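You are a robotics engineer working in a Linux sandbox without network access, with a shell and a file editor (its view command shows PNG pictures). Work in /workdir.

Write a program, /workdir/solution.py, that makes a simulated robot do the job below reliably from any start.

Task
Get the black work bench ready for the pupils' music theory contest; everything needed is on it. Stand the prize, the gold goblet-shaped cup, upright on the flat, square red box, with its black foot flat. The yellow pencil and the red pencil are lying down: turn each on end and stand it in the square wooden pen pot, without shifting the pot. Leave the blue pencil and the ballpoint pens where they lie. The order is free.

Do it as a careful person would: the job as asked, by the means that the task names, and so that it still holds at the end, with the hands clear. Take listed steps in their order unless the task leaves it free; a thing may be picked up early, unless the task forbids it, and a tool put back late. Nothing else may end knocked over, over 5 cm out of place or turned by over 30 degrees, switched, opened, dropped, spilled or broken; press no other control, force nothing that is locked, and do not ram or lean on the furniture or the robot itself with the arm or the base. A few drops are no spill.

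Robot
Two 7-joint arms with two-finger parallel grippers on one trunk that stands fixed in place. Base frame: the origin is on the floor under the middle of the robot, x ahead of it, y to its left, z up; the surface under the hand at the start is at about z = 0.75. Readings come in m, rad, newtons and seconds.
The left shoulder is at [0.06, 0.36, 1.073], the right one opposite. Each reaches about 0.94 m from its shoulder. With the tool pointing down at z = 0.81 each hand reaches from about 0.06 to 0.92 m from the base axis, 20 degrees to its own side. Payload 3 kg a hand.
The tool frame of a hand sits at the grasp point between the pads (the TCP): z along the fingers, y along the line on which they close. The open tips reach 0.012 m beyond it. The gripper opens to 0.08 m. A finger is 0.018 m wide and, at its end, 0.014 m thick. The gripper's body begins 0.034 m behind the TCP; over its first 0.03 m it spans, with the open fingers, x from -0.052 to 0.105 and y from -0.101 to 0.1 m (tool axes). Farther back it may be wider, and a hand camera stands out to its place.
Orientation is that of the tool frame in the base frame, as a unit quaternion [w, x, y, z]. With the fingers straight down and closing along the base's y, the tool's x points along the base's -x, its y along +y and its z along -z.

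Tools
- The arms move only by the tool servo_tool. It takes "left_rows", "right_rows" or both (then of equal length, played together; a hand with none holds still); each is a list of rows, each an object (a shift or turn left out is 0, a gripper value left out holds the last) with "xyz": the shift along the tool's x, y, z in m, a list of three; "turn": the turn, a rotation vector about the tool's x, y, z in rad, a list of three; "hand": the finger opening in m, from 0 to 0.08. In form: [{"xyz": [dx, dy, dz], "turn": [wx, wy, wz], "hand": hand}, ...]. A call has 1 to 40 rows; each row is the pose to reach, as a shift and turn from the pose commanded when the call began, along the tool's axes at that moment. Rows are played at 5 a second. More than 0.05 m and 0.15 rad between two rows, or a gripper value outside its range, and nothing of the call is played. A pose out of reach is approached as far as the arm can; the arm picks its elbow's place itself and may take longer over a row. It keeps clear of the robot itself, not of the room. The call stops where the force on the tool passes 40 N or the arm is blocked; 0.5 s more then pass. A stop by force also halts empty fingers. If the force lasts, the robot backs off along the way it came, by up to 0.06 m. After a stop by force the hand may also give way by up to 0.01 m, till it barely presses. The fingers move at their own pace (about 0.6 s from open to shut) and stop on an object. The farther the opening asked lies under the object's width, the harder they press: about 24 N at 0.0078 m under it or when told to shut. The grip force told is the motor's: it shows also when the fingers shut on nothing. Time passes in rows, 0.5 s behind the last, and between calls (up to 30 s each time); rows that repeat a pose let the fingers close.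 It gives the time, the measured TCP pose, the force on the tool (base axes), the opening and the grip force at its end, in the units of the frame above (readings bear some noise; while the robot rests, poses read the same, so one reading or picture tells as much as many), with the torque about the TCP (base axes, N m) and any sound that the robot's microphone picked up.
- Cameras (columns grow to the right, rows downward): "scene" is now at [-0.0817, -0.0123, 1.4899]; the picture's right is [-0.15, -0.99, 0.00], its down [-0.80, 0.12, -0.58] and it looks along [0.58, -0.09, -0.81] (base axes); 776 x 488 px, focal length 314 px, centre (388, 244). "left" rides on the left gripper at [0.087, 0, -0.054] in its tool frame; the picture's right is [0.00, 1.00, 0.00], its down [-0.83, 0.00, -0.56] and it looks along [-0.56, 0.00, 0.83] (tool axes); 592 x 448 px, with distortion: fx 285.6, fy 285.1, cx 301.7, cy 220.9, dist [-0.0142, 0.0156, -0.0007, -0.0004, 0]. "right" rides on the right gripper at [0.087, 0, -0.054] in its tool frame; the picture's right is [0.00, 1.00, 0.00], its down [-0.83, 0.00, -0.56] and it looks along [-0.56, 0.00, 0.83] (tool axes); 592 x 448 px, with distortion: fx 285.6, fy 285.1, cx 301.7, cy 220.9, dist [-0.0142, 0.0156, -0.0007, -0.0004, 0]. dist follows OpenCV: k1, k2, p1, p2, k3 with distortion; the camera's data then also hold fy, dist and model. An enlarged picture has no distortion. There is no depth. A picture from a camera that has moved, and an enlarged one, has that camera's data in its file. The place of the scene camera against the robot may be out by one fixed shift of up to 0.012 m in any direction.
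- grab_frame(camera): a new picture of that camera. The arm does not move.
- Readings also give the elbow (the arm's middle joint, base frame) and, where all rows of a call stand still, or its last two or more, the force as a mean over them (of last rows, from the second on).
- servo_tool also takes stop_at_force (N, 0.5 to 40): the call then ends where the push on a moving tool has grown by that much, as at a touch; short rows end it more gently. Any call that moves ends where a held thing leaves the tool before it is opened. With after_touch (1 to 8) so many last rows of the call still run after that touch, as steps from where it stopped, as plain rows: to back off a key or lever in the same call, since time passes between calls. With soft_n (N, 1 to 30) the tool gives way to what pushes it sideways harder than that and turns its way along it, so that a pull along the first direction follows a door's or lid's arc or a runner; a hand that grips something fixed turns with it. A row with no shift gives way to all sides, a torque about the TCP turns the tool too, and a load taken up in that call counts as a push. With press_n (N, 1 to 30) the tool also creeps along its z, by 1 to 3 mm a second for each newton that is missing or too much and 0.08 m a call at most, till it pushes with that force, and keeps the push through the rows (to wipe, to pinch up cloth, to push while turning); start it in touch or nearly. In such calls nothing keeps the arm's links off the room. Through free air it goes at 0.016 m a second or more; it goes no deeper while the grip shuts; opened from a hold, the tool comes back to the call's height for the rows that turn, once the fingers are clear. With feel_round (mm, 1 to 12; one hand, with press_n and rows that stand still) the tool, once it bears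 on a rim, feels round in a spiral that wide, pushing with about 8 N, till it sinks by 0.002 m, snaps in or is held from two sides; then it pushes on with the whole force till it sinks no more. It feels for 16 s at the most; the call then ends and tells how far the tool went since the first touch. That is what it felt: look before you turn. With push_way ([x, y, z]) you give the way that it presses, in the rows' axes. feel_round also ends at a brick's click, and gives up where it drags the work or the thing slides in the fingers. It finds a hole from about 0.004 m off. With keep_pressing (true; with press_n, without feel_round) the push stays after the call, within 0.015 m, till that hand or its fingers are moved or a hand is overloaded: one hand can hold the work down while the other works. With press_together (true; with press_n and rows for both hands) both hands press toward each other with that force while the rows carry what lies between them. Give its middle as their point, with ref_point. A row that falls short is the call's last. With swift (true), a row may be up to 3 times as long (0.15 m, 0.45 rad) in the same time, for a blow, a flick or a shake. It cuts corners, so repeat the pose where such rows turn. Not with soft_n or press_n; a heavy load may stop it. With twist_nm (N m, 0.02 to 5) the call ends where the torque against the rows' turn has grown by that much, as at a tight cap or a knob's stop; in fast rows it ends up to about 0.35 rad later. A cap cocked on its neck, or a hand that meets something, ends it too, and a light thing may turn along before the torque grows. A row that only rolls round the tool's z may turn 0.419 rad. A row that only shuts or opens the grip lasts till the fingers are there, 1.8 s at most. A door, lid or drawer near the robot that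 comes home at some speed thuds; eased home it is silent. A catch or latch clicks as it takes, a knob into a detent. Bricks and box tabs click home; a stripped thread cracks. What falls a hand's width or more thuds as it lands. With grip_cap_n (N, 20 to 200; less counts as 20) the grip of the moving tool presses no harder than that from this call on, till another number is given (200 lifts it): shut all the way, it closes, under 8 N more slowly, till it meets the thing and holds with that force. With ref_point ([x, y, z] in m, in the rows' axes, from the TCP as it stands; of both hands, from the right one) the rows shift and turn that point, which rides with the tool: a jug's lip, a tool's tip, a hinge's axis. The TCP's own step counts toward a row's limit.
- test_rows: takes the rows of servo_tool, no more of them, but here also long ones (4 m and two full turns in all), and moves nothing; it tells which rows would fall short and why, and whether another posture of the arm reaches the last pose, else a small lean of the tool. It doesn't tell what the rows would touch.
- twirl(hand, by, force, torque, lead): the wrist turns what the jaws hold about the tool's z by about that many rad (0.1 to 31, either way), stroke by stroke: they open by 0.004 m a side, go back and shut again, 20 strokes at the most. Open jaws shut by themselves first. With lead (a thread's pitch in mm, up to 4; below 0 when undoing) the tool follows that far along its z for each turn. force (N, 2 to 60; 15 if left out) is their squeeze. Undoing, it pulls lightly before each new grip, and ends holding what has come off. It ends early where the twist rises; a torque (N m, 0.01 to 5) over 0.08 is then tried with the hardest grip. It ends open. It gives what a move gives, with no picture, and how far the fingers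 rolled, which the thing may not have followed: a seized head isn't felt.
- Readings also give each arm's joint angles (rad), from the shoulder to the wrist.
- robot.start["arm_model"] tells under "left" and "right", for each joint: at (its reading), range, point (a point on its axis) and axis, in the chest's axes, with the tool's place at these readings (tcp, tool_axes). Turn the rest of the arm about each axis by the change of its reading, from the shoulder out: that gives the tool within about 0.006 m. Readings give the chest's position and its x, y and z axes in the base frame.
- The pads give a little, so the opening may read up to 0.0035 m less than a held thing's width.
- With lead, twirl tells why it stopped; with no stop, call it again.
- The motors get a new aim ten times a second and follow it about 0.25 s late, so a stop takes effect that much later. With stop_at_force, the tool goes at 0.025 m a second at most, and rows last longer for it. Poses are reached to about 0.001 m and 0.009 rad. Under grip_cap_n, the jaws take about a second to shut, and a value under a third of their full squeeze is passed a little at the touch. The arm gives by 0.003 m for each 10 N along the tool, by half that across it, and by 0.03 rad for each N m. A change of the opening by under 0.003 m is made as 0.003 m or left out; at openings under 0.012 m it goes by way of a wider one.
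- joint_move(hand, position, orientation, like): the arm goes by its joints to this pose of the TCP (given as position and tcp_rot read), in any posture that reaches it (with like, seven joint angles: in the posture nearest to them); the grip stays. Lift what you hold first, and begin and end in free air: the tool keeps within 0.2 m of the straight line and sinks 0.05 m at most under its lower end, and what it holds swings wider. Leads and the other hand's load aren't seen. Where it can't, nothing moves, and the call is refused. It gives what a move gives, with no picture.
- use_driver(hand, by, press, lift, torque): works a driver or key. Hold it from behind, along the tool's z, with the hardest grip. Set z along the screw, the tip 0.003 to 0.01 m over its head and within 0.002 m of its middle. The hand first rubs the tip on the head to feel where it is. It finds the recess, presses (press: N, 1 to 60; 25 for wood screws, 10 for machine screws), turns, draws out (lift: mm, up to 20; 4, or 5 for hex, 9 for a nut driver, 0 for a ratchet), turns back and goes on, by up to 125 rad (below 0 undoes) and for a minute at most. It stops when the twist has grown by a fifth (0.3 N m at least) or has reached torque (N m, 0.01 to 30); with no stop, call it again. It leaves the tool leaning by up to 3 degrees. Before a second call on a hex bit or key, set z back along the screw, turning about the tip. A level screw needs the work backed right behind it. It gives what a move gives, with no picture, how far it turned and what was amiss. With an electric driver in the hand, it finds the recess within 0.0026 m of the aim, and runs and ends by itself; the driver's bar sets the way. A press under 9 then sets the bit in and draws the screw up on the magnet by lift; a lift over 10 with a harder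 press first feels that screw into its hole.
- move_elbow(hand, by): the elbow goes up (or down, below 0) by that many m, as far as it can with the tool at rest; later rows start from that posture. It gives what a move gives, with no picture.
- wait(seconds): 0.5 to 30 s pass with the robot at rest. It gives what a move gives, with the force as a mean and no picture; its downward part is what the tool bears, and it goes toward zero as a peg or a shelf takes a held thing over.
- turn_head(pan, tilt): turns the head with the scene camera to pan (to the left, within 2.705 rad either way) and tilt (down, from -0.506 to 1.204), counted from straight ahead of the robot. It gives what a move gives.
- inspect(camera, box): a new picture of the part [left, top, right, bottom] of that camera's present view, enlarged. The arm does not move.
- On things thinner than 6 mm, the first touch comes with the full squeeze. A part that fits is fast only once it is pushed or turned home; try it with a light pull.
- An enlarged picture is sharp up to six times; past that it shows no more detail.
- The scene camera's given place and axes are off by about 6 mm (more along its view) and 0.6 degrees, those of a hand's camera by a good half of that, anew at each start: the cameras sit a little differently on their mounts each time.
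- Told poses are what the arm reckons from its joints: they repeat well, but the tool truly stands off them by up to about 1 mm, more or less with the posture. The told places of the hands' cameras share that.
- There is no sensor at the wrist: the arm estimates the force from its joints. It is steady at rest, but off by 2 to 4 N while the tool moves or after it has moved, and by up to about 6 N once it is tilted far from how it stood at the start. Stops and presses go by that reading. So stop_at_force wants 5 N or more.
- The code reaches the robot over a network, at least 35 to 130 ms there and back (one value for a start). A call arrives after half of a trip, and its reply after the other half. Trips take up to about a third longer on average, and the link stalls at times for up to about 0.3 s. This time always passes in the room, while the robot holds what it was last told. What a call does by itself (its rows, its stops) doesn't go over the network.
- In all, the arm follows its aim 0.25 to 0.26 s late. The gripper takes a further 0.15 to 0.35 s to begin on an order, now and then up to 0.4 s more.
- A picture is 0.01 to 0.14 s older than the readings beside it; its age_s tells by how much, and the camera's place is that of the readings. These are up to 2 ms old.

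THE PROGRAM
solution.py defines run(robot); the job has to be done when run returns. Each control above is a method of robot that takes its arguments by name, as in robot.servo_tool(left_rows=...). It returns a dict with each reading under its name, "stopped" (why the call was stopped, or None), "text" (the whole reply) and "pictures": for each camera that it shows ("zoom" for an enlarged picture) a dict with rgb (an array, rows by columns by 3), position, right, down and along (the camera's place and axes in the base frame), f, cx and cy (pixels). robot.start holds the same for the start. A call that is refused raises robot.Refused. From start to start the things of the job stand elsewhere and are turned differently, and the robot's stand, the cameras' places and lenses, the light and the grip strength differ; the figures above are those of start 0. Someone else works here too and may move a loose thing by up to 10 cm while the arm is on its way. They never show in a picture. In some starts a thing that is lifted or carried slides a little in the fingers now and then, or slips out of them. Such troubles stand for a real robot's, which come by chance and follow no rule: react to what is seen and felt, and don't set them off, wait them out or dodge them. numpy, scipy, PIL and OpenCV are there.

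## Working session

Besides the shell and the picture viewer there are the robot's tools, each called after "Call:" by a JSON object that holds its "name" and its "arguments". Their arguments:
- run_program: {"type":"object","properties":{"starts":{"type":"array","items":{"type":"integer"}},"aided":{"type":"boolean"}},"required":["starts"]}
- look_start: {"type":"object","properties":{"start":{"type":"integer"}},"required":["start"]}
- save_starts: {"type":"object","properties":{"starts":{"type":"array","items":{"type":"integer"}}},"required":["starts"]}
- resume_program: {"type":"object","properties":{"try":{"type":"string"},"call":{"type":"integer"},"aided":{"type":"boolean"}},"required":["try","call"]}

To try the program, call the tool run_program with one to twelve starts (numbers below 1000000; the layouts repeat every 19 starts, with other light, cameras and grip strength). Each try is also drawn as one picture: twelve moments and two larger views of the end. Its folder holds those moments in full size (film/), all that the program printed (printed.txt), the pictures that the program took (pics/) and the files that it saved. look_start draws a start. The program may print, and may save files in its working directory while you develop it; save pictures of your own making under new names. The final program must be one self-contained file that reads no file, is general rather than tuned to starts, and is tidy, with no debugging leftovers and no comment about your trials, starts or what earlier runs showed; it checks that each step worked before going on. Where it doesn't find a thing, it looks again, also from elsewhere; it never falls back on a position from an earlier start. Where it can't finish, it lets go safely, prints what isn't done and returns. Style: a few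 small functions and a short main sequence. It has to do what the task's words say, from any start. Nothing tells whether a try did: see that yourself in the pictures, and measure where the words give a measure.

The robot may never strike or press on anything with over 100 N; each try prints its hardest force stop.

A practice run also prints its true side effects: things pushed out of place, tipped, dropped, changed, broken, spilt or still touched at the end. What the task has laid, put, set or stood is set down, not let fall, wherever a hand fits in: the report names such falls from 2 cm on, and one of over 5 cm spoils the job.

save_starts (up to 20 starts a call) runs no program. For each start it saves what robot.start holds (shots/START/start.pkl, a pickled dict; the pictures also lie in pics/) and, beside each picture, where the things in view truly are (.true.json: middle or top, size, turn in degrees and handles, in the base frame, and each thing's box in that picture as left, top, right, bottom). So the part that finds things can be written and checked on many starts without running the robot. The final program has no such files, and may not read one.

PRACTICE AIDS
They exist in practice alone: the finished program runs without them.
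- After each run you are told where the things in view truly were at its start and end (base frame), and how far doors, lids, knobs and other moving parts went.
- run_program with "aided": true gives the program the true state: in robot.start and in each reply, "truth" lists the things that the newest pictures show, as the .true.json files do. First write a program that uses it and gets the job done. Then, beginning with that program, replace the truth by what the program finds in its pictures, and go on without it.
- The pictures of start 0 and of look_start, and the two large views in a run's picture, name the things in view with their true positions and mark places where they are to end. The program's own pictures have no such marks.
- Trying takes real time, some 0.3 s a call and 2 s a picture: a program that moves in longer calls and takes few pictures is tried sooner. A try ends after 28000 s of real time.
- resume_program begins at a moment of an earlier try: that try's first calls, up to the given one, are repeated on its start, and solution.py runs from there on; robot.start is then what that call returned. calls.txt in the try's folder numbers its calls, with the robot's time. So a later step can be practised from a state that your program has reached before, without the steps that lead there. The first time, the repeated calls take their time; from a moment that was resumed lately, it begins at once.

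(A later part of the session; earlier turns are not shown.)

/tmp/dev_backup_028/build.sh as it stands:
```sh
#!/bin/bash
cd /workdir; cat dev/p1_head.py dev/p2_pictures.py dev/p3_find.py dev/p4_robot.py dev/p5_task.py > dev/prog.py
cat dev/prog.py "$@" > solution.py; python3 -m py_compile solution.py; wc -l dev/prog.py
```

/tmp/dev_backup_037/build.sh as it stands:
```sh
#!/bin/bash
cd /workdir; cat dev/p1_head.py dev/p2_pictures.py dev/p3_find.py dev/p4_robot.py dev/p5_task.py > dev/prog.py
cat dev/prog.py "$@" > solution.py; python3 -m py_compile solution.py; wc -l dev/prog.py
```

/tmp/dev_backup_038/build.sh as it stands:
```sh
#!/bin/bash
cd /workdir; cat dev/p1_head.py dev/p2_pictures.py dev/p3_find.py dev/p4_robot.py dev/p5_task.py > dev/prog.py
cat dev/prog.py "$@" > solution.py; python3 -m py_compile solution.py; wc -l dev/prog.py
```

View /workdir/runs/039_start80010/film.png

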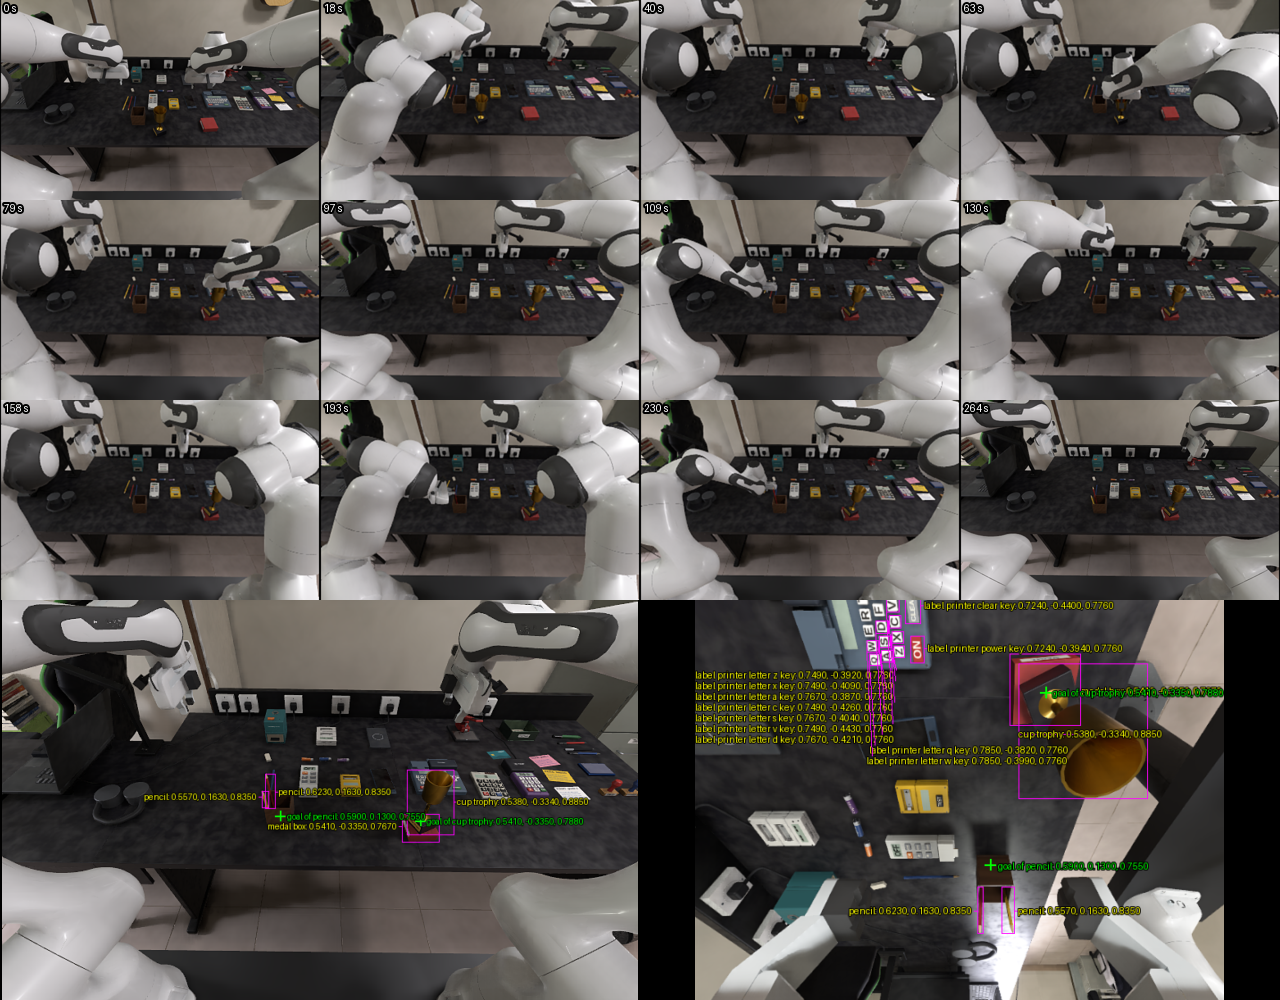

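Call:
{"name": "run_program", "arguments": {"starts": [80011,80012,80013,80014,80015,80016,80017,80018,80019,80020]}}

```text
start 80011: the program ran to its end; ended at 207 s after 131 calls; force stops 0; side effects: none; picture: runs/040_start80011/film.png
truly, at the start (base frame, m): cup trophy middle [0.625, -0.112, 0.85], turned -175.0 degrees; medal box middle [0.455, -0.067, 0.767], turned 70.0 degrees; pencil middle [0.76, 0.152, 0.754], turned -6.0 degrees; pencil middle [0.76, 0.117, 0.754], turned -2.0 degrees; pen pot middle [0.59, 0.03, 0.795], turned 0.0 degrees; battery tester test key middle [0.713, -0.22, 0.774], slid to -0.0 (shut 0.0, open 0.003); air conditioner remote battery cover middle [0.704, -0.06, 0.78], turned to 0.0 degrees (shut 0.0, open 115.0); battery tester middle [0.748, -0.22, 0.761], turned -90.0 degrees; air conditioner remote timer key middle [0.752, -0.076, 0.774], slid to -0.0 (shut 0.0, open 0.003); air conditioner remote cooler key middle [0.752, -0.044, 0.774], slid to -0.0 (shut 0.0, open 0.003); air conditioner remote swing key middle [0.776, -0.076, 0.774], slid to -0.0 (shut 0.0, open 0.003); mobile phone home key middle [0.716, -0.357, 0.759], slid to -0.0 (shut 0.0, open 0.001); air conditioner remote middle [0.77, -0.06, 0.761], turned -90.0 degrees; air conditioner remote warmer key middle [0.776, -0.044, 0.774], slid to -0.0 (shut 0.0, open 0.003); air conditioner remote mode key middle [0.8, -0.076, 0.774], slid to -0.0 (shut 0.0, open 0.003); air conditioner remote power key middle [0.8, -0.044, 0.774], slid to -0.0 (shut 0.0, open 0.003)
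truly, at the end (base frame, m): cup trophy middle [0.452, -0.067, 0.885], turned -175.0 degrees; medal box middle [0.455, -0.067, 0.767], turned 70.0 degrees; pencil middle [0.623, 0.063, 0.835], turned -131.0 degrees; pencil middle [0.557, 0.06, 0.835], turned -16.0 degrees; mobile phone home key middle [0.716, -0.357, 0.759], slid to -0.0 (shut 0.0, open 0.001); label printer power key middle [0.724, -0.494, 0.776], slid to -0.0 (shut 0.0, open 0.003); battery tester test key middle [0.713, -0.22, 0.774], slid to -0.0 (shut 0.0, open 0.003); mobile phone middle [0.78, -0.35, 0.754], turned -84.0 degrees; label printer clear key middle [0.724, -0.54, 0.776], slid to -0.0 (shut 0.0, open 0.003); battery tester middle [0.748, -0.22, 0.761], turned -90.0 degrees; battery tester bay spring middle [0.78, -0.195, 0.768], slid to -0.0 (shut 0.0, open 0.003); label printer battery cover middle [0.851, -0.505, 0.782], turned to 0.0 degrees (shut 0.0, open 115.0); headphones middle [0.622, 0.595, 0.77], turned 100.0 degrees; label printer print key middle [0.724, -0.615, 0.776], slid to -0.0 (shut 0.0, open 0.003); label printer middle [0.812, -0.56, 0.771], turned -90.0 degrees
truly, parts that move: battery tester test key slides from 0 (shut) to 3 (open) mm: -0 at the start, -0 to -0 on the way, -0 at the end; air conditioner remote battery cover turns from 0 (shut) to 115 (open) degrees: 0 at the start, 0 to 0 on the way, 0 at the end; air conditioner remote timer key slides from 0 (shut) to 3 (open) mm: -0 at the start, -0 to -0 on the way, -0 at the end; air conditioner remote cooler key slides from 0 (shut) to 3 (open) mm: -0 at the start, -0 to -0 on the way, -0 at the end; air conditioner remote swing key slides from 0 (shut) to 3 (open) mm: -0 at the start, -0 to -0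 on the way, -0 at the end; mobile phone home key slides from 0 (shut) to 1 (open) mm: -0 at the start, -0 to -0 on the way, -0 at the end; air conditioner remote warmer key slides from 0 (shut) to 3 (open) mm: -0 at the start, -0 to -0 on the way, -0 at the end; air conditioner remote mode key slides from 0 (shut) to 3 (open) mm: -0 at the start, -0 to -0 on the way, -0 at the end
All in place.

start 80012: the program ran to its end; ended at 213 s after 131 calls; force stops 0; side effects: none; picture: runs/040_start80012/film.png
truly, at the start (base frame, m): cup trophy middle [0.576, -0.104, 0.85], turned -153.0 degrees; medal box middle [0.508, -0.267, 0.767], turned 85.0 degrees; pencil middle [0.76, 0.152, 0.754], turned -6.0 degrees; pencil middle [0.76, 0.117, 0.754], turned -2.0 degrees; pen pot middle [0.59, 0.03, 0.795], turned 0.0 degrees; battery tester test key middle [0.713, -0.22, 0.774], slid to -0.0 (shut 0.0, open 0.003); air conditioner remote battery cover middle [0.704, -0.06, 0.78], turned to 0.0 degrees (shut 0.0, open 115.0); battery tester middle [0.748, -0.22, 0.761], turned -90.0 degrees; mobile phone home key middle [0.716, -0.357, 0.759], slid to -0.0 (shut 0.0, open 0.001); air conditioner remote timer key middle [0.752, -0.076, 0.774], slid to -0.0 (shut 0.0, open 0.003); air conditioner remote cooler key middle [0.752, -0.044, 0.774], slid to -0.0 (shut 0.0, open 0.003); air conditioner remote swing key middle [0.776, -0.076, 0.774], slid to -0.0 (shut 0.0, open 0.003); mobile phone middle [0.78, -0.35, 0.754], turned -84.0 degrees; air conditioner remote middle [0.77, -0.06, 0.761], turned -90.0 degrees; air conditioner remote warmer key middle [0.776, -0.044, 0.774], slid to -0.0 (shut 0.0, open 0.003); pencil middle [0.76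, 0.082, 0.754], turned 2.0 degrees
truly, at the end (base frame, m): cup trophy middle [0.504, -0.266, 0.885], turned -153.0 degrees; medal box middle [0.508, -0.267, 0.767], turned 85.0 degrees; pencil middle [0.623, 0.063, 0.835], turned -124.0 degrees; pencil middle [0.557, 0.063, 0.835], turned -56.0 degrees; mobile phone home key middle [0.716, -0.357, 0.759], slid to -0.0 (shut 0.0, open 0.001); label printer power key middle [0.724, -0.494, 0.776], slid to -0.0 (shut 0.0, open 0.003); battery tester test key middle [0.713, -0.22, 0.774], slid to -0.0 (shut 0.0, open 0.003); mobile phone middle [0.78, -0.35, 0.754], turned -84.0 degrees; label printer clear key middle [0.724, -0.54, 0.776], slid to -0.0 (shut 0.0, open 0.003); battery tester middle [0.748, -0.22, 0.761], turned -90.0 degrees; battery tester bay spring middle [0.78, -0.195, 0.768], slid to -0.0 (shut 0.0, open 0.003); label printer battery cover middle [0.851, -0.505, 0.782], turned to 0.0 degrees (shut 0.0, open 115.0); headphones middle [0.622, 0.595, 0.77], turned 100.0 degrees; label printer print key middle [0.724, -0.615, 0.776], slid to -0.0 (shut 0.0, open 0.003); label printer middle [0.812, -0.56, 0.771], turned -90.0 degrees
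truly, parts that move: battery tester test key slides from 0 (shut) to 3 (open) mm: -0 at the start, -0 to -0 on the way, -0 at the end; air conditioner remote battery cover turns from 0 (shut) to 115 (open) degrees: 0 at the start, 0 to 0 on the way, 0 at the end; mobile phone home key slides from 0 (shut) to 1 (open) mm: -0 at the start, -0 to -0 on the way, -0 at the end; air conditioner remote timer key slides from 0 (shut) to 3 (open) mm: -0 at the start, -0 to -0 on the way, -0 at the end; air conditioner remote cooler key slides from 0 (shut) to 3 (open) mm: -0 at the start, -0 to -0 on the way, -0 at the end; air conditioner remote swing key slides from 0 (shut) to 3 (open) mm: -0 at the start, -0 to -0 on the way, -0 at the end; air conditioner remote warmer key slides from 0 (shut) to 3 (open) mm: -0 at the start, -0 to -0 on the way, -0 at the end; air conditioner remote mode key slides from 0 (shut) to 3 (open) mm: -0 at the start, -0 to -0 on the way, -0 at the end
All in place.

start 80013: the program ran to its end; ended at 209 s after 131 calls; force stops 0; side effects: none; picture: runs/040_start80013/film.png
truly, at the start (base frame, m): cup trophy middle [0.652, -0.22, 0.85], turned -108.0 degrees; medal box middle [0.491, -0.254, 0.767], turned -3.0 degrees; pencil middle [0.81, 0.252, 0.754], turned -6.0 degrees; pencil middle [0.81, 0.217, 0.754], turned -2.0 degrees; pen pot middle [0.64, 0.13, 0.795], turned 0.0 degrees; air conditioner remote battery cover middle [0.754, 0.04, 0.78], turned to 0.0 degrees (shut 0.0, open 115.0); pencil middle [0.81, 0.182, 0.754], turned 2.0 degrees; air conditioner remote cooler key middle [0.802, 0.056, 0.774], slid to -0.0 (shut 0.0, open 0.003); battery tester test key middle [0.763, -0.12,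 0.774], slid to -0.0 (shut 0.0, open 0.003); air conditioner remote warmer key middle [0.826, 0.056, 0.774], slid to -0.0 (shut 0.0, open 0.003); air conditioner remote timer key middle [0.802, 0.024, 0.774], slid to -0.0 (shut 0.0, open 0.003); air conditioner remote middle [0.82, 0.04, 0.761], turned -90.0 degrees; air conditioner remote swing key middle [0.826, 0.024, 0.774], slid to -0.0 (shut 0.0, open 0.003); air conditioner remote power key middle [0.85, 0.056, 0.774], slid to -0.0 (shut 0.0, open 0.003); air conditioner remote mode key middle [0.85, 0.024, 0.774], slid to -0.0 (shut 0.0, open 0.003); battery tester middle [0.798, -0.12, 0.761], turned -90.0 degrees
truly, at the end (base frame, m): cup trophy middle [0.488, -0.253, 0.885], turned -108.0 degrees; medal box middle [0.49, -0.254, 0.767], turned -3.0 degrees; pencil middle [0.668, 0.163, 0.835], turned -105.0 degrees; pencil middle [0.607, 0.163, 0.835], turned -50.0 degrees; label printer power key middle [0.774, -0.394, 0.776], slid to -0.0 (shut 0.0, open 0.003); label printer clear key middle [0.774, -0.44, 0.776], slid to -0.0 (shut 0.0, open 0.003); label printer letter z key middle [0.799, -0.392, 0.776], slid to -0.0 (shut 0.0, open 0.003); label printer letter x key middle [0.799, -0.409, 0.776], slid to -0.0 (shut 0.0, open 0.003); label printer letter c key middle [0.799, -0.426, 0.776], slid to -0.0 (shut 0.0, open 0.003); label printer letter a key middle [0.817, -0.387, 0.776], slid to -0.0 (shut 0.0, open 0.003); label printer letter v key middle [0.799, -0.443, 0.776], slid to -0.0 (shut 0.0, open 0.003); label printer letter s key middle [0.817, -0.404, 0.776], slid to -0.0 (shut 0.0, open 0.003); label printer letter d key middle [0.817, -0.421, 0.776], slid to -0.0 (shut 0.0, open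 0.003); label printer letter f key middle [0.817, -0.438, 0.776], slid to -0.0 (shut 0.0, open 0.003); label printer letter q key middle [0.835, -0.382, 0.776], slid to -0.0 (shut 0.0, open 0.003); label printer letter w key middle [0.835, -0.399, 0.776], slid to -0.0 (shut 0.0, open 0.003)
truly, parts that move: air conditioner remote battery cover turns from 0 (shut) to 115 (open) degrees: 0 at the start, 0 to 0 on the way, 0 at the end; air conditioner remote cooler key slides from 0 (shut) to 3 (open) mm: -0 at the start, -0 to -0 on the way, -0 at the end; battery tester test key slides from 0 (shut) to 3 (open) mm: -0 at the start, -0 to -0 on the way, -0 at the end; air conditioner remote warmer key slides from 0 (shut) to 3 (open) mm: -0 at the start, -0 to -0 on the way, -0 at the end; air conditioner remote timer key slides from 0 (shut) to 3 (open) mm: -0 at the start, -0 to -0 on the way, -0 at the end; air conditioner remote swing key slides from 0 (shut) to 3 (open) mm: -0 at the start, -0 to -0 on the way, -0 at the end; air conditioner remote power key slides from 0 (shut) to 3 (open) mm: -0 at the start, -0 to -0 on the way, -0 at the end; air conditioner remote mode key slides from 0 (shut) to 3 (open) mm: -0 at the start, -0 to -0 on the way, -0 at the end
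All in place.

start 80014: the program ran to its end; ended at 304 s after 184 calls; force stops 0; side effects: none; picture: runs/040_start80014/film.png
truly, at the start (base frame, m): cup trophy middle [0.444, -0.221, 0.85], turned -68.0 degrees; medal box middle [0.608, -0.102, 0.767], turned 148.0 degrees; pencil middle [0.76, 0.202, 0.754], turned -6.0 degrees; pen pot top [0.59, 0.08, 0.755], turned 0.0 degrees; pencil middle [0.76, 0.167, 0.754], turned -2.0 degrees; battery tester test key middle [0.713, -0.17, 0.774], slid to -0.0 (shut 0.0, open 0.003); pen pot middle [0.59, 0.08, 0.795], turned 0.0 degrees; battery tester middle [0.748, -0.17, 0.761], turned -90.0 degrees; mobile phone home key middle [0.716, -0.307, 0.759], slid to -0.0 (shut 0.0, open 0.001); battery tester bay spring middle [0.78, -0.145, 0.768], slid to -0.0 (shut 0.0, open 0.003); air conditioner remote battery cover middle [0.704, -0.01, 0.78], turned to 0.0 degrees (shut 0.0, open 115.0); mobile phone middle [0.78, -0.3, 0.754], turned -84.0 degrees; air conditioner remote timer key middle [0.752, -0.026, 0.774], slid to -0.0 (shut 0.0, open 0.003); air conditioner remote swing key middle [0.776, -0.026, 0.774], slid to -0.0 (shut 0.0, open 0.003); label printer power key middle [0.724, -0.444, 0.776], slid to -0.0 (shut 0.0, open 0.003); air conditioner remote cooler key middle [0.752, 0.006, 0.774], slid to -0.0 (shut 0.0, open 0.003)
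truly, at the end (base frame, m): cup trophy middle [0.605, -0.102, 0.885], turned -68.0 degrees; medal box middle [0.608, -0.102, 0.767], turned 148.0 degrees; pencil middle [0.557, 0.113, 0.835], turned -44.0 degrees; pen pot top [0.59, 0.08, 0.755], turned 0.0 degrees; pencil middle [0.62, 0.113, 0.835], turned -144.0 degrees; label printer power key middle [0.724, -0.444, 0.776], slid to -0.0 (shut 0.0, open 0.003); label printer letter z key middle [0.749, -0.442, 0.776], slid to -0.0 (shut 0.0, open 0.003); label printer letter a key middle [0.767, -0.437, 0.776], slid to -0.0 (shut 0.0, open 0.003); mobile phone home key middle [0.716, -0.307, 0.759], slid to -0.0 (shut 0.0, open 0.001); label printer letter x key middle [0.749, -0.459, 0.776], slid to -0.0 (shut 0.0, open 0.003); label printer letter s key middle [0.767, -0.454, 0.776], slid to -0.0 (shut 0.0, open 0.003); label printer letter q key middle [0.785, -0.432, 0.776], slid to -0.0 (shut 0.0, open 0.003); label printer clear key middle [0.724, -0.49, 0.776], slid to -0.0 (shut 0.0, open 0.003); label printer letter c key middle [0.749, -0.476, 0.776], slid to -0.0 (shut 0.0, open 0.003); label printer letter w key middle [0.785, -0.449, 0.776], slid to -0.0 (shut 0.0, open 0.003); label printer letter d key middle [0.767, -0.471, 0.776], slid to -0.0 (shut 0.0, open 0.003)
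truly, parts that move: battery tester test key slides from 0 (shut) to 3 (open) mm: -0 at the start, -0 to -0 on the way, -0 at the end; mobile phone home key slides from 0 (shut) to 1 (open) mm: -0 at the start, -0 to -0 on the way, -0 at the end; battery tester bay spring slides from 0 (shut) to 3 (open) mm: -0 at the start, -0 to -0 on the way, -0 at the end; air conditioner remote battery cover turns from 0 (shut) to 115 (open) degrees: 0 at the start, 0 to 0 on the way, 0 at the end; air conditioner remote timer key slides from 0 (shut) to 3 (open) mm: -0 at the start, -0 to -0 on the way, -0 at the end; air conditioner remote swing key slides from 0 (shut) to 3 (open) mm: -0 at the start, -0 to -0 on the way, -0 at the end; label printer power key slides from 0 (shut) to 3 (open) mm: -0 at the start, -0 to -0 on the way, -0 at the end; air conditioner remote cooler key slides from 0 (shut) to 3 (open) mm: -0 at the start, -0 to -0 on the way, -0 at the end
While placing the yellow pencil: the planned grasp no longer fits the yellow pencil
While placing the yellow pencil: the yellow pencil is not seen in its place
All in place.

start 80015: the program ran to its end; ended at 341 s after 212 calls; force stops 0; side effects: none; picture: runs/040_start80015/film.png
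truly, at the start (base frame, m): cup trophy middle [0.559, -0.191, 0.85], turned 151.0 degrees; medal box middle [0.667, -0.356, 0.767], turned 124.0 degrees; pencil middle [0.81, 0.252, 0.754], turned -6.0 degrees; pen pot top [0.64, 0.13, 0.755], turned 0.0 degrees; pencil middle [0.81, 0.217, 0.754], turned -2.0 degrees; mobile phone home key middle [0.766, -0.257, 0.759], slid to -0.0 (shut 0.0, open 0.001); pen pot middle [0.64, 0.13, 0.795], turned 0.0 degrees; battery tester test key middle [0.763, -0.12, 0.774], slid to -0.0 (shut 0.0, open 0.003); label printer power key middle [0.774, -0.394, 0.776], slid to -0.0 (shut 0.0, open 0.003); battery tester middle [0.798, -0.12, 0.761], turned -90.0 degrees; label printer letter z key middle [0.799, -0.392, 0.776], slid to -0.0 (shut 0.0, open 0.003); mobile phone middle [0.83, -0.25, 0.754], turned -84.0 degrees; label printer clear key middle [0.774, -0.44, 0.776], slid to -0.0 (shut 0.0, open 0.003); label printer letter x key middle [0.799, -0.409, 0.776], slid to -0.0 (shut 0.0, open 0.003); label printer letter a key middle [0.817, -0.387, 0.776], slid to -0.0 (shut 0.0, open 0.003); label printer letter c key middle [0.799, -0.426, 0.776], slid to -0.0 (shut 0.0, open 0.003)
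truly, at the end (base frame, m): cup trophy middle [0.663, -0.356, 0.885], turned 153.0 degrees; medal box middle [0.667, -0.356, 0.767], turned 124.0 degrees; pencil middle [0.671, 0.163, 0.835], turned -130.0 degrees; pencil middle [0.607, 0.163, 0.835], turned -53.0 degrees; label printer power key middle [0.774, -0.394, 0.776], slid to -0.0 (shut 0.0, open 0.003); label printer clear key middle [0.774, -0.44, 0.776], slid to -0.0 (shut 0.0, open 0.003); label printer letter z key middle [0.799, -0.392, 0.776], slid to -0.0 (shut 0.0, open 0.003); label printer letter x key middle [0.799, -0.409, 0.776], slid to -0.0 (shut 0.0, open 0.003); label printer letter c key middle [0.799, -0.426, 0.776], slid to -0.0 (shut 0.0, open 0.003); label printer letter a key middle [0.817, -0.387, 0.776], slid to -0.0 (shut 0.0, open 0.003); label printer letter v key middle [0.799, -0.443, 0.776], slid to -0.0 (shut 0.0, open 0.003); label printer letter s key middle [0.817, -0.404, 0.776], slid to -0.0 (shut 0.0, open 0.003); label printer letter d key middle [0.817, -0.421, 0.776], slid to -0.0 (shut 0.0, open 0.003); label printer letter f key middle [0.817, -0.438, 0.776], slid to -0.0 (shut 0.0, open 0.003); label printer letter q key middle [0.835, -0.382, 0.776], slid to -0.0 (shut 0.0, open 0.003); label printer letter w key middle [0.835, -0.399, 0.776], slid to -0.0 (shut 0.0, open 0.003)
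truly, parts that move: mobile phone home key slides from 0 (shut) to 1 (open) mm: -0 at the start, -0 to -0 on the way, -0 at the end; battery tester test key slides from 0 (shut) to 3 (open) mm: -0 at the start, -0 to -0 on the way, -0 at the end; label printer power key slides from 0 (shut) to 3 (open) mm: -0 at the start, -0 to -0 on the way, -0 at the end; label printer letter z key slides from 0 (shut) to 3 (open) mm: -0 at the start, -0 to -0 on the way, -0 at the end; label printer clear key slides from 0 (shut) to 3 (open) mm: -0 at the start, -0 to -0 on the way, -0 at the end; label printer letter x key slides from 0 (shut) to 3 (open) mm: -0 at the start, -0 to -0 on the way, -0 at the end; label printer letter a key slides from 0 (shut) to 3 (open) mm: -0 at the start, -0 to -0 on the way, -0 at the end; label printer letter c key slides from 0 (shut) to 3 (open) mm: -0 at the start, -0 to -0 on the way, -0 at the end
While placing the cup: stopped in row 5 (right hand): the held thing left the tool; the commanded pose is now the measured one
While placing the red pencil: the planned grasp no longer fits the red pencil
All in place.

start 80016: the program ran to its end; ended at 210 s after 128 calls; force stops 0; side effects: none; picture: runs/040_start80016/film.png
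truly, at the start (base frame, m): cup trophy middle [0.422, -0.07, 0.85], turned -131.0 degrees; medal box middle [0.584, -0.435, 0.767], turned -167.0 degrees; pencil middle [0.71, 0.152, 0.754], turned -6.0 degrees; pen pot top [0.54, 0.03, 0.755], turned 0.0 degrees; pencil middle [0.71, 0.117, 0.754], turned -2.0 degrees; pen pot middle [0.54, 0.03, 0.795], turned 0.0 degrees; mobile phone home key middle [0.666, -0.357, 0.759], slid to -0.0 (shut 0.0, open 0.001); battery tester test key middle [0.663, -0.22, 0.774], slid to -0.0 (shut 0.0, open 0.003); pencil middle [0.71, 0.082, 0.754], turned 2.0 degrees; label printer power key middle [0.674, -0.494, 0.776], slid to -0.0 (shut 0.0, open 0.003); battery tester middle [0.698, -0.22, 0.761], turned -90.0 degrees; mobile phone middle [0.73, -0.35, 0.754], turned -84.0 degrees; label printer letter z key middle [0.699, -0.492, 0.776], slid to -0.0 (shut 0.0, open 0.003); label printer letter a key middle [0.717, -0.487, 0.776], slid to -0.0 (shut 0.0, open 0.003); label printer letter x key middle [0.699, -0.509, 0.776], slid to -0.0 (shut 0.0, open 0.003); battery tester bay spring middle [0.73, -0.195, 0.768], slid to -0.0 (shut 0.0, open 0.003)
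truly, at the end (base frame, m): cup trophy middle [0.582, -0.434, 0.885], turned -131.0 degrees; medal box middle [0.584, -0.435, 0.767], turned -167.0 degrees; pencil middle [0.573, 0.063, 0.835], turned -128.0 degrees; pen pot top [0.54, 0.03, 0.755], turned 0.0 degrees; pencil middle [0.507, 0.063, 0.835], turned -51.0 degrees; mobile phone home key middle [0.666, -0.357, 0.759], slid to -0.0 (shut 0.0, open 0.001); battery tester test key middle [0.663, -0.22, 0.774], slid to -0.0 (shut 0.0, open 0.003); mobile phone middle [0.73, -0.35, 0.754], turned -84.0 degrees; battery tester middle [0.698, -0.22, 0.761], turned -90.0 degrees; label printer clear key middle [0.674, -0.54, 0.776], slid to -0.0 (shut 0.0, open 0.003); battery tester bay spring middle [0.73, -0.195, 0.768], slid to -0.0 (shut 0.0, open 0.003); label printer battery cover middle [0.801, -0.505, 0.782], turned to 0.0 degrees (shut 0.0, open 115.0); label printer middle [0.762, -0.56, 0.771], turned -90.0 degrees; headphones middle [0.572, 0.595, 0.77], turned 100.0 degrees; label printer print key middle [0.674, -0.615, 0.776], slid to -0.0 (shut 0.0, open 0.003)
truly, parts that move: mobile phone home key slides from 0 (shut) to 1 (open) mm: -0 at the start, -0 to -0 on the way, -0 at the end; battery tester test key slides from 0 (shut) to 3 (open) mm: -0 at the start, -0 to -0 on the way, -0 at the end; label printer power key slides from 0 (shut) to 3 (open) mm: -0 at the start, -0 to -0 on the way, -0 at the end; label printer letter z key slides from 0 (shut) to 3 (open) mm: -0 at the start, -0 to -0 on the way, -0 at the end; label printer letter a key slides from 0 (shut) to 3 (open) mm: -0 at the start, -0 to -0 on the way, -0 at the end; label printer letter x key slides from 0 (shut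) to 3 (open) mm: -0 at the start, -0 to -0 on the way, -0 at the end; battery tester bay spring slides from 0 (shut) to 3 (open) mm: -0 at the start, -0 to -0 on the way, -0 at the end; label printer letter q key slides from 0 (shut) to 3 (open) mm: -0 at the start, -0 to -0 on the way, -0 at the end
All in place.

start 80017: the program ran to its end; ended at 390 s after 227 calls; force stops 0; side effects: none; picture: runs/040_start80017/film.png
truly, at the start (base frame, m): cup trophy middle [0.487, -0.071, 0.85], turned -84.0 degrees; medal box middle [0.483, -0.27, 0.767], turned 0.0 degrees; pencil middle [0.71, 0.152, 0.754], turned -6.0 degrees; pen pot top [0.54, 0.03, 0.755], turned 0.0 degrees; pencil middle [0.71, 0.117, 0.754], turned -2.0 degrees; battery tester test key middle [0.663, -0.22, 0.774], slid to -0.0 (shut 0.0, open 0.003); mobile phone home key middle [0.666, -0.357, 0.759], slid to -0.0 (shut 0.0, open 0.001); pen pot middle [0.54, 0.03, 0.795], turned 0.0 degrees; battery tester middle [0.698, -0.22, 0.761], turned -90.0 degrees; mobile phone middle [0.73, -0.35, 0.754], turned -84.0 degrees; label printer power key middle [0.674, -0.494, 0.776], slid to -0.0 (shut 0.0, open 0.003); battery tester bay spring middle [0.73, -0.195, 0.768], slid to -0.0 (shut 0.0, open 0.003); label printer letter z key middle [0.699, -0.492, 0.776], slid to -0.0 (shut 0.0, open 0.003); label printer letter a key middle [0.717, -0.487, 0.776], slid to -0.0 (shut 0.0, open 0.003); label printer letter x key middle [0.699, -0.509, 0.776], slid to -0.0 (shut 0.0, open 0.003); label printer letter q key middle [0.735, -0.482, 0.776], slid to -0.0 (shut 0.0, open 0.003)
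truly, at the end (base frame, m): cup trophy middle [0.481, -0.269, 0.885], turned -84.0 degrees; medal box middle [0.483, -0.27, 0.767], turned 0.0 degrees; pencil middle [0.567, 0.0, 0.835], turned 136.0 degrees; pencil middle [0.504, 0.057, 0.835], turned -15.0 degrees; mobile phone home key middle [0.666, -0.357, 0.759], slid to -0.0 (shut 0.0, open 0.001); mobile phone middle [0.73, -0.35, 0.754], turned -84.0 degrees; battery tester test key middle [0.663, -0.22, 0.774], slid to -0.0 (shut 0.0, open 0.003); battery tester middle [0.698, -0.22, 0.761], turned -90.0 degrees; label printer battery cover middle [0.801, -0.505, 0.782], turned to 0.0 degrees (shut 0.0, open 115.0); battery tester bay spring middle [0.73, -0.195, 0.768], slid to -0.0 (shut 0.0, open 0.003); label printer middle [0.762, -0.56, 0.771], turned -90.0 degrees; label printer print key middle [0.674, -0.615, 0.776], slid to -0.0 (shut 0.0, open 0.003); headphones middle [0.572, 0.595, 0.77], turned 100.0 degrees
truly, parts that move: battery tester test key slides from 0 (shut) to 3 (open) mm: -0 at the start, -0 to -0 on the way, -0 at the end; mobile phone home key slides from 0 (shut) to 1 (open) mm: -0 at the start, -0 to -0 on the way, -0 at the end; label printer power key slides from 0 (shut) to 3 (open) mm: -0 at the start, -0 to -0 on the way, -0 at the end; battery tester bay spring slides from 0 (shut) to 3 (open) mm: -0 at the start, -0 to -0 on the way, -0 at the end; label printer letter z key slides from 0 (shut) to 3 (open) mm: -0 at the start, -0 to -0 on the way, -0 at the end; label printer letter a key slides from 0 (shut) to 3 (open) mm: -0 at the start, -0 to -0 on the way, -0 at the end; label printer letter x key slides from 0 (shut) to 3 (open) mm: -0 at the start, -0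 to -0 on the way, -0 at the end; label printer letter q key slides from 0 (shut) to 3 (open) mm: -0 at the start, -0 to -0 on the way, -0 at the end
While placing the red pencil: the planned grasp no longer fits the red pencil
While placing the red pencil: the yellow pencil is not seen in its place
All in place.

start 80018: the program ran to its end; ended at 212 s after 129 calls; force stops 0; side effects: none; picture: runs/040_start80018/film.png
truly, at the start (base frame, m): cup trophy middle [0.447, 0.113, 0.85], turned 156.0 degrees; medal box middle [0.5, -0.151, 0.767], turned -124.0 degrees; pencil middle [0.76, 0.252, 0.754], turned -6.0 degrees; pencil middle [0.76, 0.217, 0.754], turned -2.0 degrees; battery tester test key middle [0.713, -0.12, 0.774], slid to -0.0 (shut 0.0, open 0.003); mobile phone home key middle [0.716, -0.257, 0.759], slid to -0.0 (shut 0.0, open 0.001); battery tester middle [0.748, -0.12, 0.761], turned -90.0 degrees; mobile phone middle [0.78, -0.25, 0.754], turned -84.0 degrees; battery tester bay spring middle [0.78, -0.095, 0.768], slid to -0.0 (shut 0.0, open 0.003); label printer power key middle [0.724, -0.394, 0.776], slid to -0.0 (shut 0.0, open 0.003); label printer letter z key middle [0.749, -0.392, 0.776], slid to -0.0 (shut 0.0, open 0.003); label printer letter a key middle [0.767, -0.387, 0.776], slid to -0.0 (shut 0.0, open 0.003); label printer letter q key middle [0.785, -0.382, 0.776], slid to -0.0 (shut 0.0, open 0.003); label printer letter x key middle [0.749, -0.409, 0.776], slid to -0.0 (shut 0.0, open 0.003); label printer letter s key middle [0.767, -0.404, 0.776], slid to -0.0 (shut 0.0, open 0.003); label printer letter w key middle [0.785, -0.399, 0.776], slid to -0.0 (shut 0.0, open 0.003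)
truly, at the end (base frame, m): cup trophy middle [0.496, -0.151, 0.885], turned 156.0 degrees; medal box middle [0.5, -0.151, 0.767], turned -124.0 degrees; pencil middle [0.623, 0.163, 0.835], turned -135.0 degrees; pencil middle [0.557, 0.163, 0.834], turned -52.0 degrees; label printer power key middle [0.724, -0.394, 0.776], slid to -0.0 (shut 0.0, open 0.003); label printer letter z key middle [0.749, -0.392, 0.776], slid to -0.0 (shut 0.0, open 0.003); label printer letter x key middle [0.749, -0.409, 0.776], slid to -0.0 (shut 0.0, open 0.003); label printer clear key middle [0.724, -0.44, 0.776], slid to -0.0 (shut 0.0, open 0.003); label printer letter a key middle [0.767, -0.387, 0.776], slid to -0.0 (shut 0.0, open 0.003); label printer letter c key middle [0.749, -0.426, 0.776], slid to -0.0 (shut 0.0, open 0.003); label printer letter s key middle [0.767, -0.404, 0.776], slid to -0.0 (shut 0.0, open 0.003); label printer letter v key middle [0.749, -0.443, 0.776], slid to -0.0 (shut 0.0, open 0.003); label printer letter d key middle [0.767, -0.421, 0.776], slid to -0.0 (shut 0.0, open 0.003); label printer letter q key middle [0.785, -0.382, 0.776], slid to -0.0 (shut 0.0, open 0.003); label printer letter w key middle [0.785, -0.399, 0.776], slid to -0.0 (shut 0.0, open 0.003); label printer letter f key middle [0.767, -0.438, 0.776], slid to -0.0 (shut 0.0, open 0.003)
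truly, parts that move: battery tester test key slides from 0 (shut) to 3 (open) mm: -0 at the start, -0 to -0 on the way, -0 at the end; mobile phone home key slides from 0 (shut) to 1 (open) mm: -0 at the start, -0 to -0 on the way, -0 at the end; battery tester bay spring slides from 0 (shut) to 3 (open) mm: -0 at the start, -0 to -0 on the way, -0 at the end; label printer power key slides from 0 (shut) to 3 (open) mm: -0 at the start, -0 to -0 on the way, -0 at the end; label printer letter z key slides from 0 (shut) to 3 (open) mm: -0 at the start, -0 to -0 on the way, -0 at the end; label printer letter a key slides from 0 (shut) to 3 (open) mm: -0 at the start, -0 to -0 on the way, -0 at the end; label printer letter q key slides from 0 (shut) to 3 (open) mm: -0 at the start, -0 to -0 on the way, -0 at the end; label printer letter x key slides from 0 (shut) to 3 (open) mm: -0 at the start, -0 to -0 on the way, -0 at the end
All in place.

start 80019: the program ran to its end; ended at 278 s after 166 calls; force stops 0; side effects: none; picture: runs/040_start80019/film.png
truly, at the start (base frame, m): cup trophy middle [0.533, 0.126, 0.85], turned -44.0 degrees; medal box middle [0.556, -0.116, 0.767], turned -71.0 degrees; pencil middle [0.81, 0.252, 0.754], turned -6.0 degrees; pencil middle [0.81, 0.217, 0.754], turned -2.0 degrees; battery tester test key middle [0.763, -0.12, 0.774], slid to -0.0 (shut 0.0, open 0.003); air conditioner remote battery cover middle [0.754, 0.04, 0.78], turned to 0.0 degrees (shut 0.0, open 115.0); battery tester middle [0.798, -0.12, 0.761], turned -90.0 degrees; mobile phone home key middle [0.766, -0.257, 0.759], slid to -0.0 (shut 0.0, open 0.001); pen pot middle [0.64, 0.13, 0.795], turned 0.0 degrees; battery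 tester bay spring middle [0.83, -0.095, 0.768], slid to -0.0 (shut 0.0, open 0.003); air conditioner remote timer key middle [0.802, 0.024, 0.774], slid to -0.0 (shut 0.0, open 0.003); air conditioner remote cooler key middle [0.802, 0.056, 0.774], slid to -0.0 (shut 0.0, open 0.003); air conditioner remote swing key middle [0.826, 0.024, 0.774], slid to -0.0 (shut 0.0, open 0.003); air conditioner remote middle [0.82, 0.04, 0.761], turned -90.0 degrees; air conditioner remote warmer key middle [0.826, 0.056, 0.774], slid to -0.0 (shut 0.0, open 0.003); mobile phone middle [0.83, -0.25, 0.754], turned -84.0 degrees
truly, at the end (base frame, m): cup trophy middle [0.557, -0.114, 0.885], turned -44.0 degrees; medal box middle [0.556, -0.116, 0.767], turned -71.0 degrees; pencil middle [0.673, 0.163, 0.835], turned -142.0 degrees; pencil middle [0.607, 0.163, 0.835], turned -45.0 degrees; label printer power key middle [0.774, -0.394, 0.776], slid to -0.0 (shut 0.0, open 0.003); label printer clear key middle [0.774, -0.44, 0.776], slid to -0.0 (shut 0.0, open 0.003); label printer letter z key middle [0.799, -0.392, 0.776], slid to -0.0 (shut 0.0, open 0.003); label printer letter x key middle [0.799, -0.409, 0.776], slid to -0.0 (shut 0.0, open 0.003); label printer letter c key middle [0.799, -0.426, 0.776], slid to -0.0 (shut 0.0, open 0.003); label printer letter a key middle [0.817, -0.387, 0.776], slid to -0.0 (shut 0.0, open 0.003); label printer letter v key middle [0.799, -0.443, 0.776], slid to -0.0 (shut 0.0, open 0.003); label printer letter s key middle [0.817, -0.404, 0.776], slid to -0.0 (shut 0.0, open 0.003); label printer letter d key middle [0.817, -0.421, 0.776], slid to -0.0 (shut 0.0, open 0.003); label printer letter f key middle [0.817, -0.438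, 0.776], slid to -0.0 (shut 0.0, open 0.003); label printer letter q key middle [0.835, -0.382, 0.776], slid to -0.0 (shut 0.0, open 0.003); label printer letter w key middle [0.835, -0.399, 0.776], slid to -0.0 (shut 0.0, open 0.003)
truly, parts that move: battery tester test key slides from 0 (shut) to 3 (open) mm: -0 at the start, -0 to -0 on the way, -0 at the end; air conditioner remote battery cover turns from 0 (shut) to 115 (open) degrees: 0 at the start, 0 to 0 on the way, 0 at the end; mobile phone home key slides from 0 (shut) to 1 (open) mm: -0 at the start, -0 to -0 on the way, -0 at the end; battery tester bay spring slides from 0 (shut) to 3 (open) mm: -0 at the start, -0 to -0 on the way, -0 at the end; air conditioner remote timer key slides from 0 (shut) to 3 (open) mm: -0 at the start, -0 to -0 on the way, -0 at the end; air conditioner remote cooler key slides from 0 (shut) to 3 (open) mm: -0 at the start, -0 to -0 on the way, -0 at the end; air conditioner remote swing key slides from 0 (shut) to 3 (open) mm: -0 at the start, -0 to -0 on the way, -0 at the end; air conditioner remote warmer key slides from 0 (shut) to 3 (open) mm: -0 at the start, -0 to -0 on the way, -0 at the end
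While placing the red pencil: the planned grasp no longer fits the red pencil
All in place.

start 80020: the program ran to its end; ended at 432 s after 246 calls; force stops 0; side effects: none; picture: runs/040_start80020/film.png
truly, at the start (base frame, m): cup trophy middle [0.493, -0.056, 0.85], turned 22.0 degrees; medal box middle [0.52, -0.324, 0.767], turned -135.0 degrees; pencil middle [0.76, 0.202, 0.754], turned -6.0 degrees; pen pot top [0.59, 0.08, 0.755], turned 0.0 degrees; pencil middle [0.76, 0.167, 0.754], turned -2.0 degrees; pen pot middle [0.59, 0.08, 0.795], turned 0.0 degrees; battery tester test key middle [0.713, -0.17, 0.774], slid to -0.0 (shut 0.0, open 0.003); mobile phone home key middle [0.716, -0.307, 0.759], slid to -0.0 (shut 0.0, open 0.001); pencil middle [0.76, 0.132, 0.754], turned 2.0 degrees; battery tester middle [0.748, -0.17, 0.761], turned -90.0 degrees; air conditioner remote battery cover middle [0.704, -0.01, 0.78], turned to 0.0 degrees (shut 0.0, open 115.0); mobile phone middle [0.78, -0.3, 0.754], turned -84.0 degrees; battery tester bay spring middle [0.78, -0.145, 0.768], slid to -0.0 (shut 0.0, open 0.003); label printer power key middle [0.724, -0.444, 0.776], slid to -0.0 (shut 0.0, open 0.003); air conditioner remote cooler key middle [0.752, 0.006, 0.774], slid to -0.0 (shut 0.0, open 0.003); label printer letter z key middle [0.749, -0.442, 0.776], slid to -0.0 (shut 0.0, open 0.003)
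truly, at the end (base frame, m): cup trophy middle [0.515, -0.324, 0.885], turned 22.0 degrees; medal box middle [0.52, -0.324, 0.767], turned -135.0 degrees; pencil middle [0.623, 0.113, 0.835], turned -138.0 degrees; pen pot top [0.59, 0.08, 0.755], turned 0.0 degrees; pencil middle [0.557, 0.113, 0.834], turned 130.0 degrees; label printer power key middle [0.724, -0.444, 0.776], slid to -0.0 (shut 0.0, open 0.003); label printer letter z key middle [0.749, -0.442, 0.776], slid to -0.0 (shut 0.0, open 0.003); label printer letter a key middle [0.767, -0.437, 0.776], slid to -0.0 (shut 0.0, open 0.003); mobile phone home key middle [0.716, -0.307, 0.759], slid to -0.0 (shut 0.0, open 0.001); label printer letter s key middle [0.767, -0.454, 0.776], slid to -0.0 (shut 0.0, open 0.003); label printer letter q key middle [0.785, -0.432, 0.776], slid to -0.0 (shut 0.0, open 0.003); label printer letter w key middle [0.785, -0.449, 0.776], slid to -0.0 (shut 0.0, open 0.003); mobile phone middle [0.78, -0.3, 0.754], turned -84.0 degrees; battery tester test key middle [0.713, -0.17, 0.774], slid to -0.0 (shut 0.0, open 0.003); label printer battery cover middle [0.851, -0.455, 0.782], turned to 0.0 degrees (shut 0.0, open 115.0); label printer print key middle [0.724, -0.565, 0.776], slid to -0.0 (shut 0.0, open 0.003)
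truly, parts that move: battery tester test key slides from 0 (shut) to 3 (open) mm: -0 at the start, -0 to -0 on the way, -0 at the end; mobile phone home key slides from 0 (shut) to 1 (open) mm: -0 at the start, -0 to -0 on the way, -0 at the end; air conditioner remote battery cover turns from 0 (shut) to 115 (open) degrees: 0 at the start, 0 to 0 on the way, 0 at the end; battery tester bay spring slides from 0 (shut) to 3 (open) mm: -0 at the start, -0 to -0 on the way, -0 at the end; label printer power key slides from 0 (shut) to 3 (open) mm: -0 at the start, -0 to -0 on the way, -0 at the end; air conditioner remote cooler key slides from 0 (shut) to 3 (open) mm: -0 at the start, -0 to -0 on the way, -0 at the end; label printer letter z key slides from 0 (shut) to 3 (open) mm: -0 at the start, -0 to -0 on the way, -0 at the end; label printer letter a key slides from 0 (shut) to 3 (open) mm: -0 at the start, -0 to -0 on the way, -0 at the end
While placing the yellow pencil: the yellow pencil is not in view
While placing the red pencil: stopped in row 9 (left hand): the held thing left the tool; the commanded pose is now the measured one
While placing the red pencil: stopped in row 6 (left hand): the held thing left the tool; the commanded pose is now the measured one
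All in place.
```

```bash
cd /workdir; dev/build.sh dev/wrap.py
```

```text
928 dev/prog.py
```

Call:
{"name": "run_program", "arguments": {"starts": [80017,80014], "aided": true}}

```text
start 80017: the program ran to its end; ended at 217 s after 131 calls; force stops 0; side effects: none; picture: runs/041_start80017/film.png
truly, at the start (base frame, m): cup trophy middle [0.487, -0.071, 0.85], turned -84.0 degrees; medal box middle [0.483, -0.27, 0.767], turned 0.0 degrees; pencil middle [0.71, 0.152, 0.754], turned -6.0 degrees; pen pot top [0.54, 0.03, 0.755], turned 0.0 degrees; pencil middle [0.71, 0.117, 0.754], turned -2.0 degrees; battery tester test key middle [0.663, -0.22, 0.774], slid to -0.0 (shut 0.0, open 0.003); mobile phone home key middle [0.666, -0.357, 0.759], slid to -0.0 (shut 0.0, open 0.001); pen pot middle [0.54, 0.03, 0.795], turned 0.0 degrees; battery tester middle [0.698, -0.22, 0.761], turned -90.0 degrees; mobile phone middle [0.73, -0.35, 0.754], turned -84.0 degrees; label printer power key middle [0.674, -0.494, 0.776], slid to -0.0 (shut 0.0, open 0.003); battery tester bay spring middle [0.73, -0.195, 0.768], slid to -0.0 (shut 0.0, open 0.003); label printer letter z key middle [0.699, -0.492, 0.776], slid to -0.0 (shut 0.0, open 0.003); label printer letter a key middle [0.717, -0.487, 0.776], slid to -0.0 (shut 0.0, open 0.003); label printer letter x key middle [0.699, -0.509, 0.776], slid to -0.0 (shut 0.0, open 0.003); label printer letter q key middle [0.735, -0.482, 0.776], slid to -0.0 (shut 0.0, open 0.003)
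truly, at the end (base frame, m): cup trophy middle [0.481, -0.271, 0.885], turned -84.0 degrees; medal box middle [0.483, -0.27, 0.767], turned 0.0 degrees; pencil middle [0.573, 0.063, 0.835], turned -124.0 degrees; pen pot top [0.54, 0.03, 0.755], turned 0.0 degrees; pencil middle [0.507, 0.059, 0.835], turned -19.0 degrees; mobile phone home key middle [0.666, -0.357, 0.759], slid to -0.0 (shut 0.0, open 0.001); label printer power key middle [0.674, -0.494, 0.776], slid to -0.0 (shut 0.0, open 0.003); mobile phone middle [0.73, -0.35, 0.754], turned -84.0 degrees; battery tester test key middle [0.663, -0.22, 0.774], slid to -0.0 (shut 0.0, open 0.003); label printer clear key middle [0.674, -0.54, 0.776], slid to -0.0 (shut 0.0, open 0.003); battery tester middle [0.698, -0.22, 0.761], turned -90.0 degrees; label printer battery cover middle [0.801, -0.505, 0.782], turned to 0.0 degrees (shut 0.0, open 115.0); battery tester bay spring middle [0.73, -0.195, 0.768], slid to -0.0 (shut 0.0, open 0.003); label printer middle [0.762, -0.56, 0.771], turned -90.0 degrees; label printer print key middle [0.674, -0.615, 0.776], slid to -0.0 (shut 0.0, open 0.003); headphones middle [0.572, 0.595, 0.77], turned 100.0 degrees
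truly, parts that move: battery tester test key slides from 0 (shut) to 3 (open) mm: -0 at the start, -0 to -0 on the way, -0 at the end; mobile phone home key slides from 0 (shut) to 1 (open) mm: -0 at the start, -0 to -0 on the way, -0 at the end; label printer power key slides from 0 (shut) to 3 (open) mm: -0 at the start, -0 to -0 on the way, -0 at the end; battery tester bay spring slides from 0 (shut) to 3 (open) mm: -0 at the start, -0 to -0 on the way, -0 at the end; label printer letter z key slides from 0 (shut) to 3 (open) mm: -0 at the start, -0 to -0 on the way, -0 at the end; label printer letter a key slides from 0 (shut) to 3 (open) mm: -0 at the start, -0 to -0 on the way, -0 at the end; label printer letter x key slides from 0 (shut) to 3 (open) mm: -0 at the start, -0 to -0 on the way, -0 at the end; label printer letter q key slides from 0 (shut) to 3 (open) mm: -0 at the start, -0 to -0 on the way, -0 at the end
216s All in place.

start 80014: the program ran to its end; ended at 209 s after 134 calls; force stops 0; side effects: none; picture: runs/041_start80014/film.png
truly, at the start (base frame, m): cup trophy middle [0.444, -0.221, 0.85], turned -68.0 degrees; medal box middle [0.608, -0.102, 0.767], turned 148.0 degrees; pencil middle [0.76, 0.202, 0.754], turned -6.0 degrees; pen pot top [0.59, 0.08, 0.755], turned 0.0 degrees; pencil middle [0.76, 0.167, 0.754], turned -2.0 degrees; battery tester test key middle [0.713, -0.17, 0.774], slid to -0.0 (shut 0.0, open 0.003); pen pot middle [0.59, 0.08, 0.795], turned 0.0 degrees; battery tester middle [0.748, -0.17, 0.761], turned -90.0 degrees; mobile phone home key middle [0.716, -0.307, 0.759], slid to -0.0 (shut 0.0, open 0.001); battery tester bay spring middle [0.78, -0.145, 0.768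], slid to -0.0 (shut 0.0, open 0.003); air conditioner remote battery cover middle [0.704, -0.01, 0.78], turned to 0.0 degrees (shut 0.0, open 115.0); mobile phone middle [0.78, -0.3, 0.754], turned -84.0 degrees; air conditioner remote timer key middle [0.752, -0.026, 0.774], slid to -0.0 (shut 0.0, open 0.003); air conditioner remote swing key middle [0.776, -0.026, 0.774], slid to -0.0 (shut 0.0, open 0.003); label printer power key middle [0.724, -0.444, 0.776], slid to -0.0 (shut 0.0, open 0.003); air conditioner remote cooler key middle [0.752, 0.006, 0.774], slid to -0.0 (shut 0.0, open 0.003)
truly, at the end (base frame, m): cup trophy middle [0.604, -0.103, 0.885], turned -68.0 degrees; medal box middle [0.608, -0.103, 0.767], turned 148.0 degrees; pencil middle [0.623, 0.113, 0.835], turned -142.0 degrees; pen pot top [0.59, 0.08, 0.755], turned 0.0 degrees; pencil middle [0.557, 0.113, 0.835], turned -49.0 degrees; label printer power key middle [0.724, -0.444, 0.776], slid to -0.0 (shut 0.0, open 0.003); label printer letter z key middle [0.749, -0.442, 0.776], slid to -0.0 (shut 0.0, open 0.003); label printer letter a key middle [0.767, -0.437, 0.776], slid to -0.0 (shut 0.0, open 0.003); mobile phone home key middle [0.716, -0.307, 0.759], slid to -0.0 (shut 0.0, open 0.001); label printer letter q key middle [0.785, -0.432, 0.776], slid to -0.0 (shut 0.0, open 0.003); label printer clear key middle [0.724, -0.49, 0.776], slid to -0.0 (shut 0.0, open 0.003); label printer letter w key middle [0.785, -0.449, 0.776], slid to -0.0 (shut 0.0, open 0.003); mobile phone middle [0.78, -0.3, 0.754], turned -84.0 degrees; battery tester test key middle [0.713, -0.17, 0.774], slid to -0.0 (shut 0.0, open 0.003); label printer battery cover middle [0.851, -0.455,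 0.782], turned to 0.0 degrees (shut 0.0, open 115.0); label printer print key middle [0.724, -0.565, 0.776], slid to -0.0 (shut 0.0, open 0.003)
truly, parts that move: battery tester test key slides from 0 (shut) to 3 (open) mm: -0 at the start, -0 to -0 on the way, -0 at the end; mobile phone home key slides from 0 (shut) to 1 (open) mm: -0 at the start, -0 to -0 on the way, -0 at the end; battery tester bay spring slides from 0 (shut) to 3 (open) mm: -0 at the start, -0 to -0 on the way, -0 at the end; air conditioner remote battery cover turns from 0 (shut) to 115 (open) degrees: 0 at the start, 0 to 0 on the way, 0 at the end; air conditioner remote timer key slides from 0 (shut) to 3 (open) mm: -0 at the start, -0 to -0 on the way, -0 at the end; air conditioner remote swing key slides from 0 (shut) to 3 (open) mm: -0 at the start, -0 to -0 on the way, -0 at the end; label printer power key slides from 0 (shut) to 3 (open) mm: -0 at the start, -0 to -0 on the way, -0 at the end; air conditioner remote cooler key slides from 0 (shut) to 3 (open) mm: -0 at the start, -0 to -0 on the way, -0 at the end
209s All in place.
```

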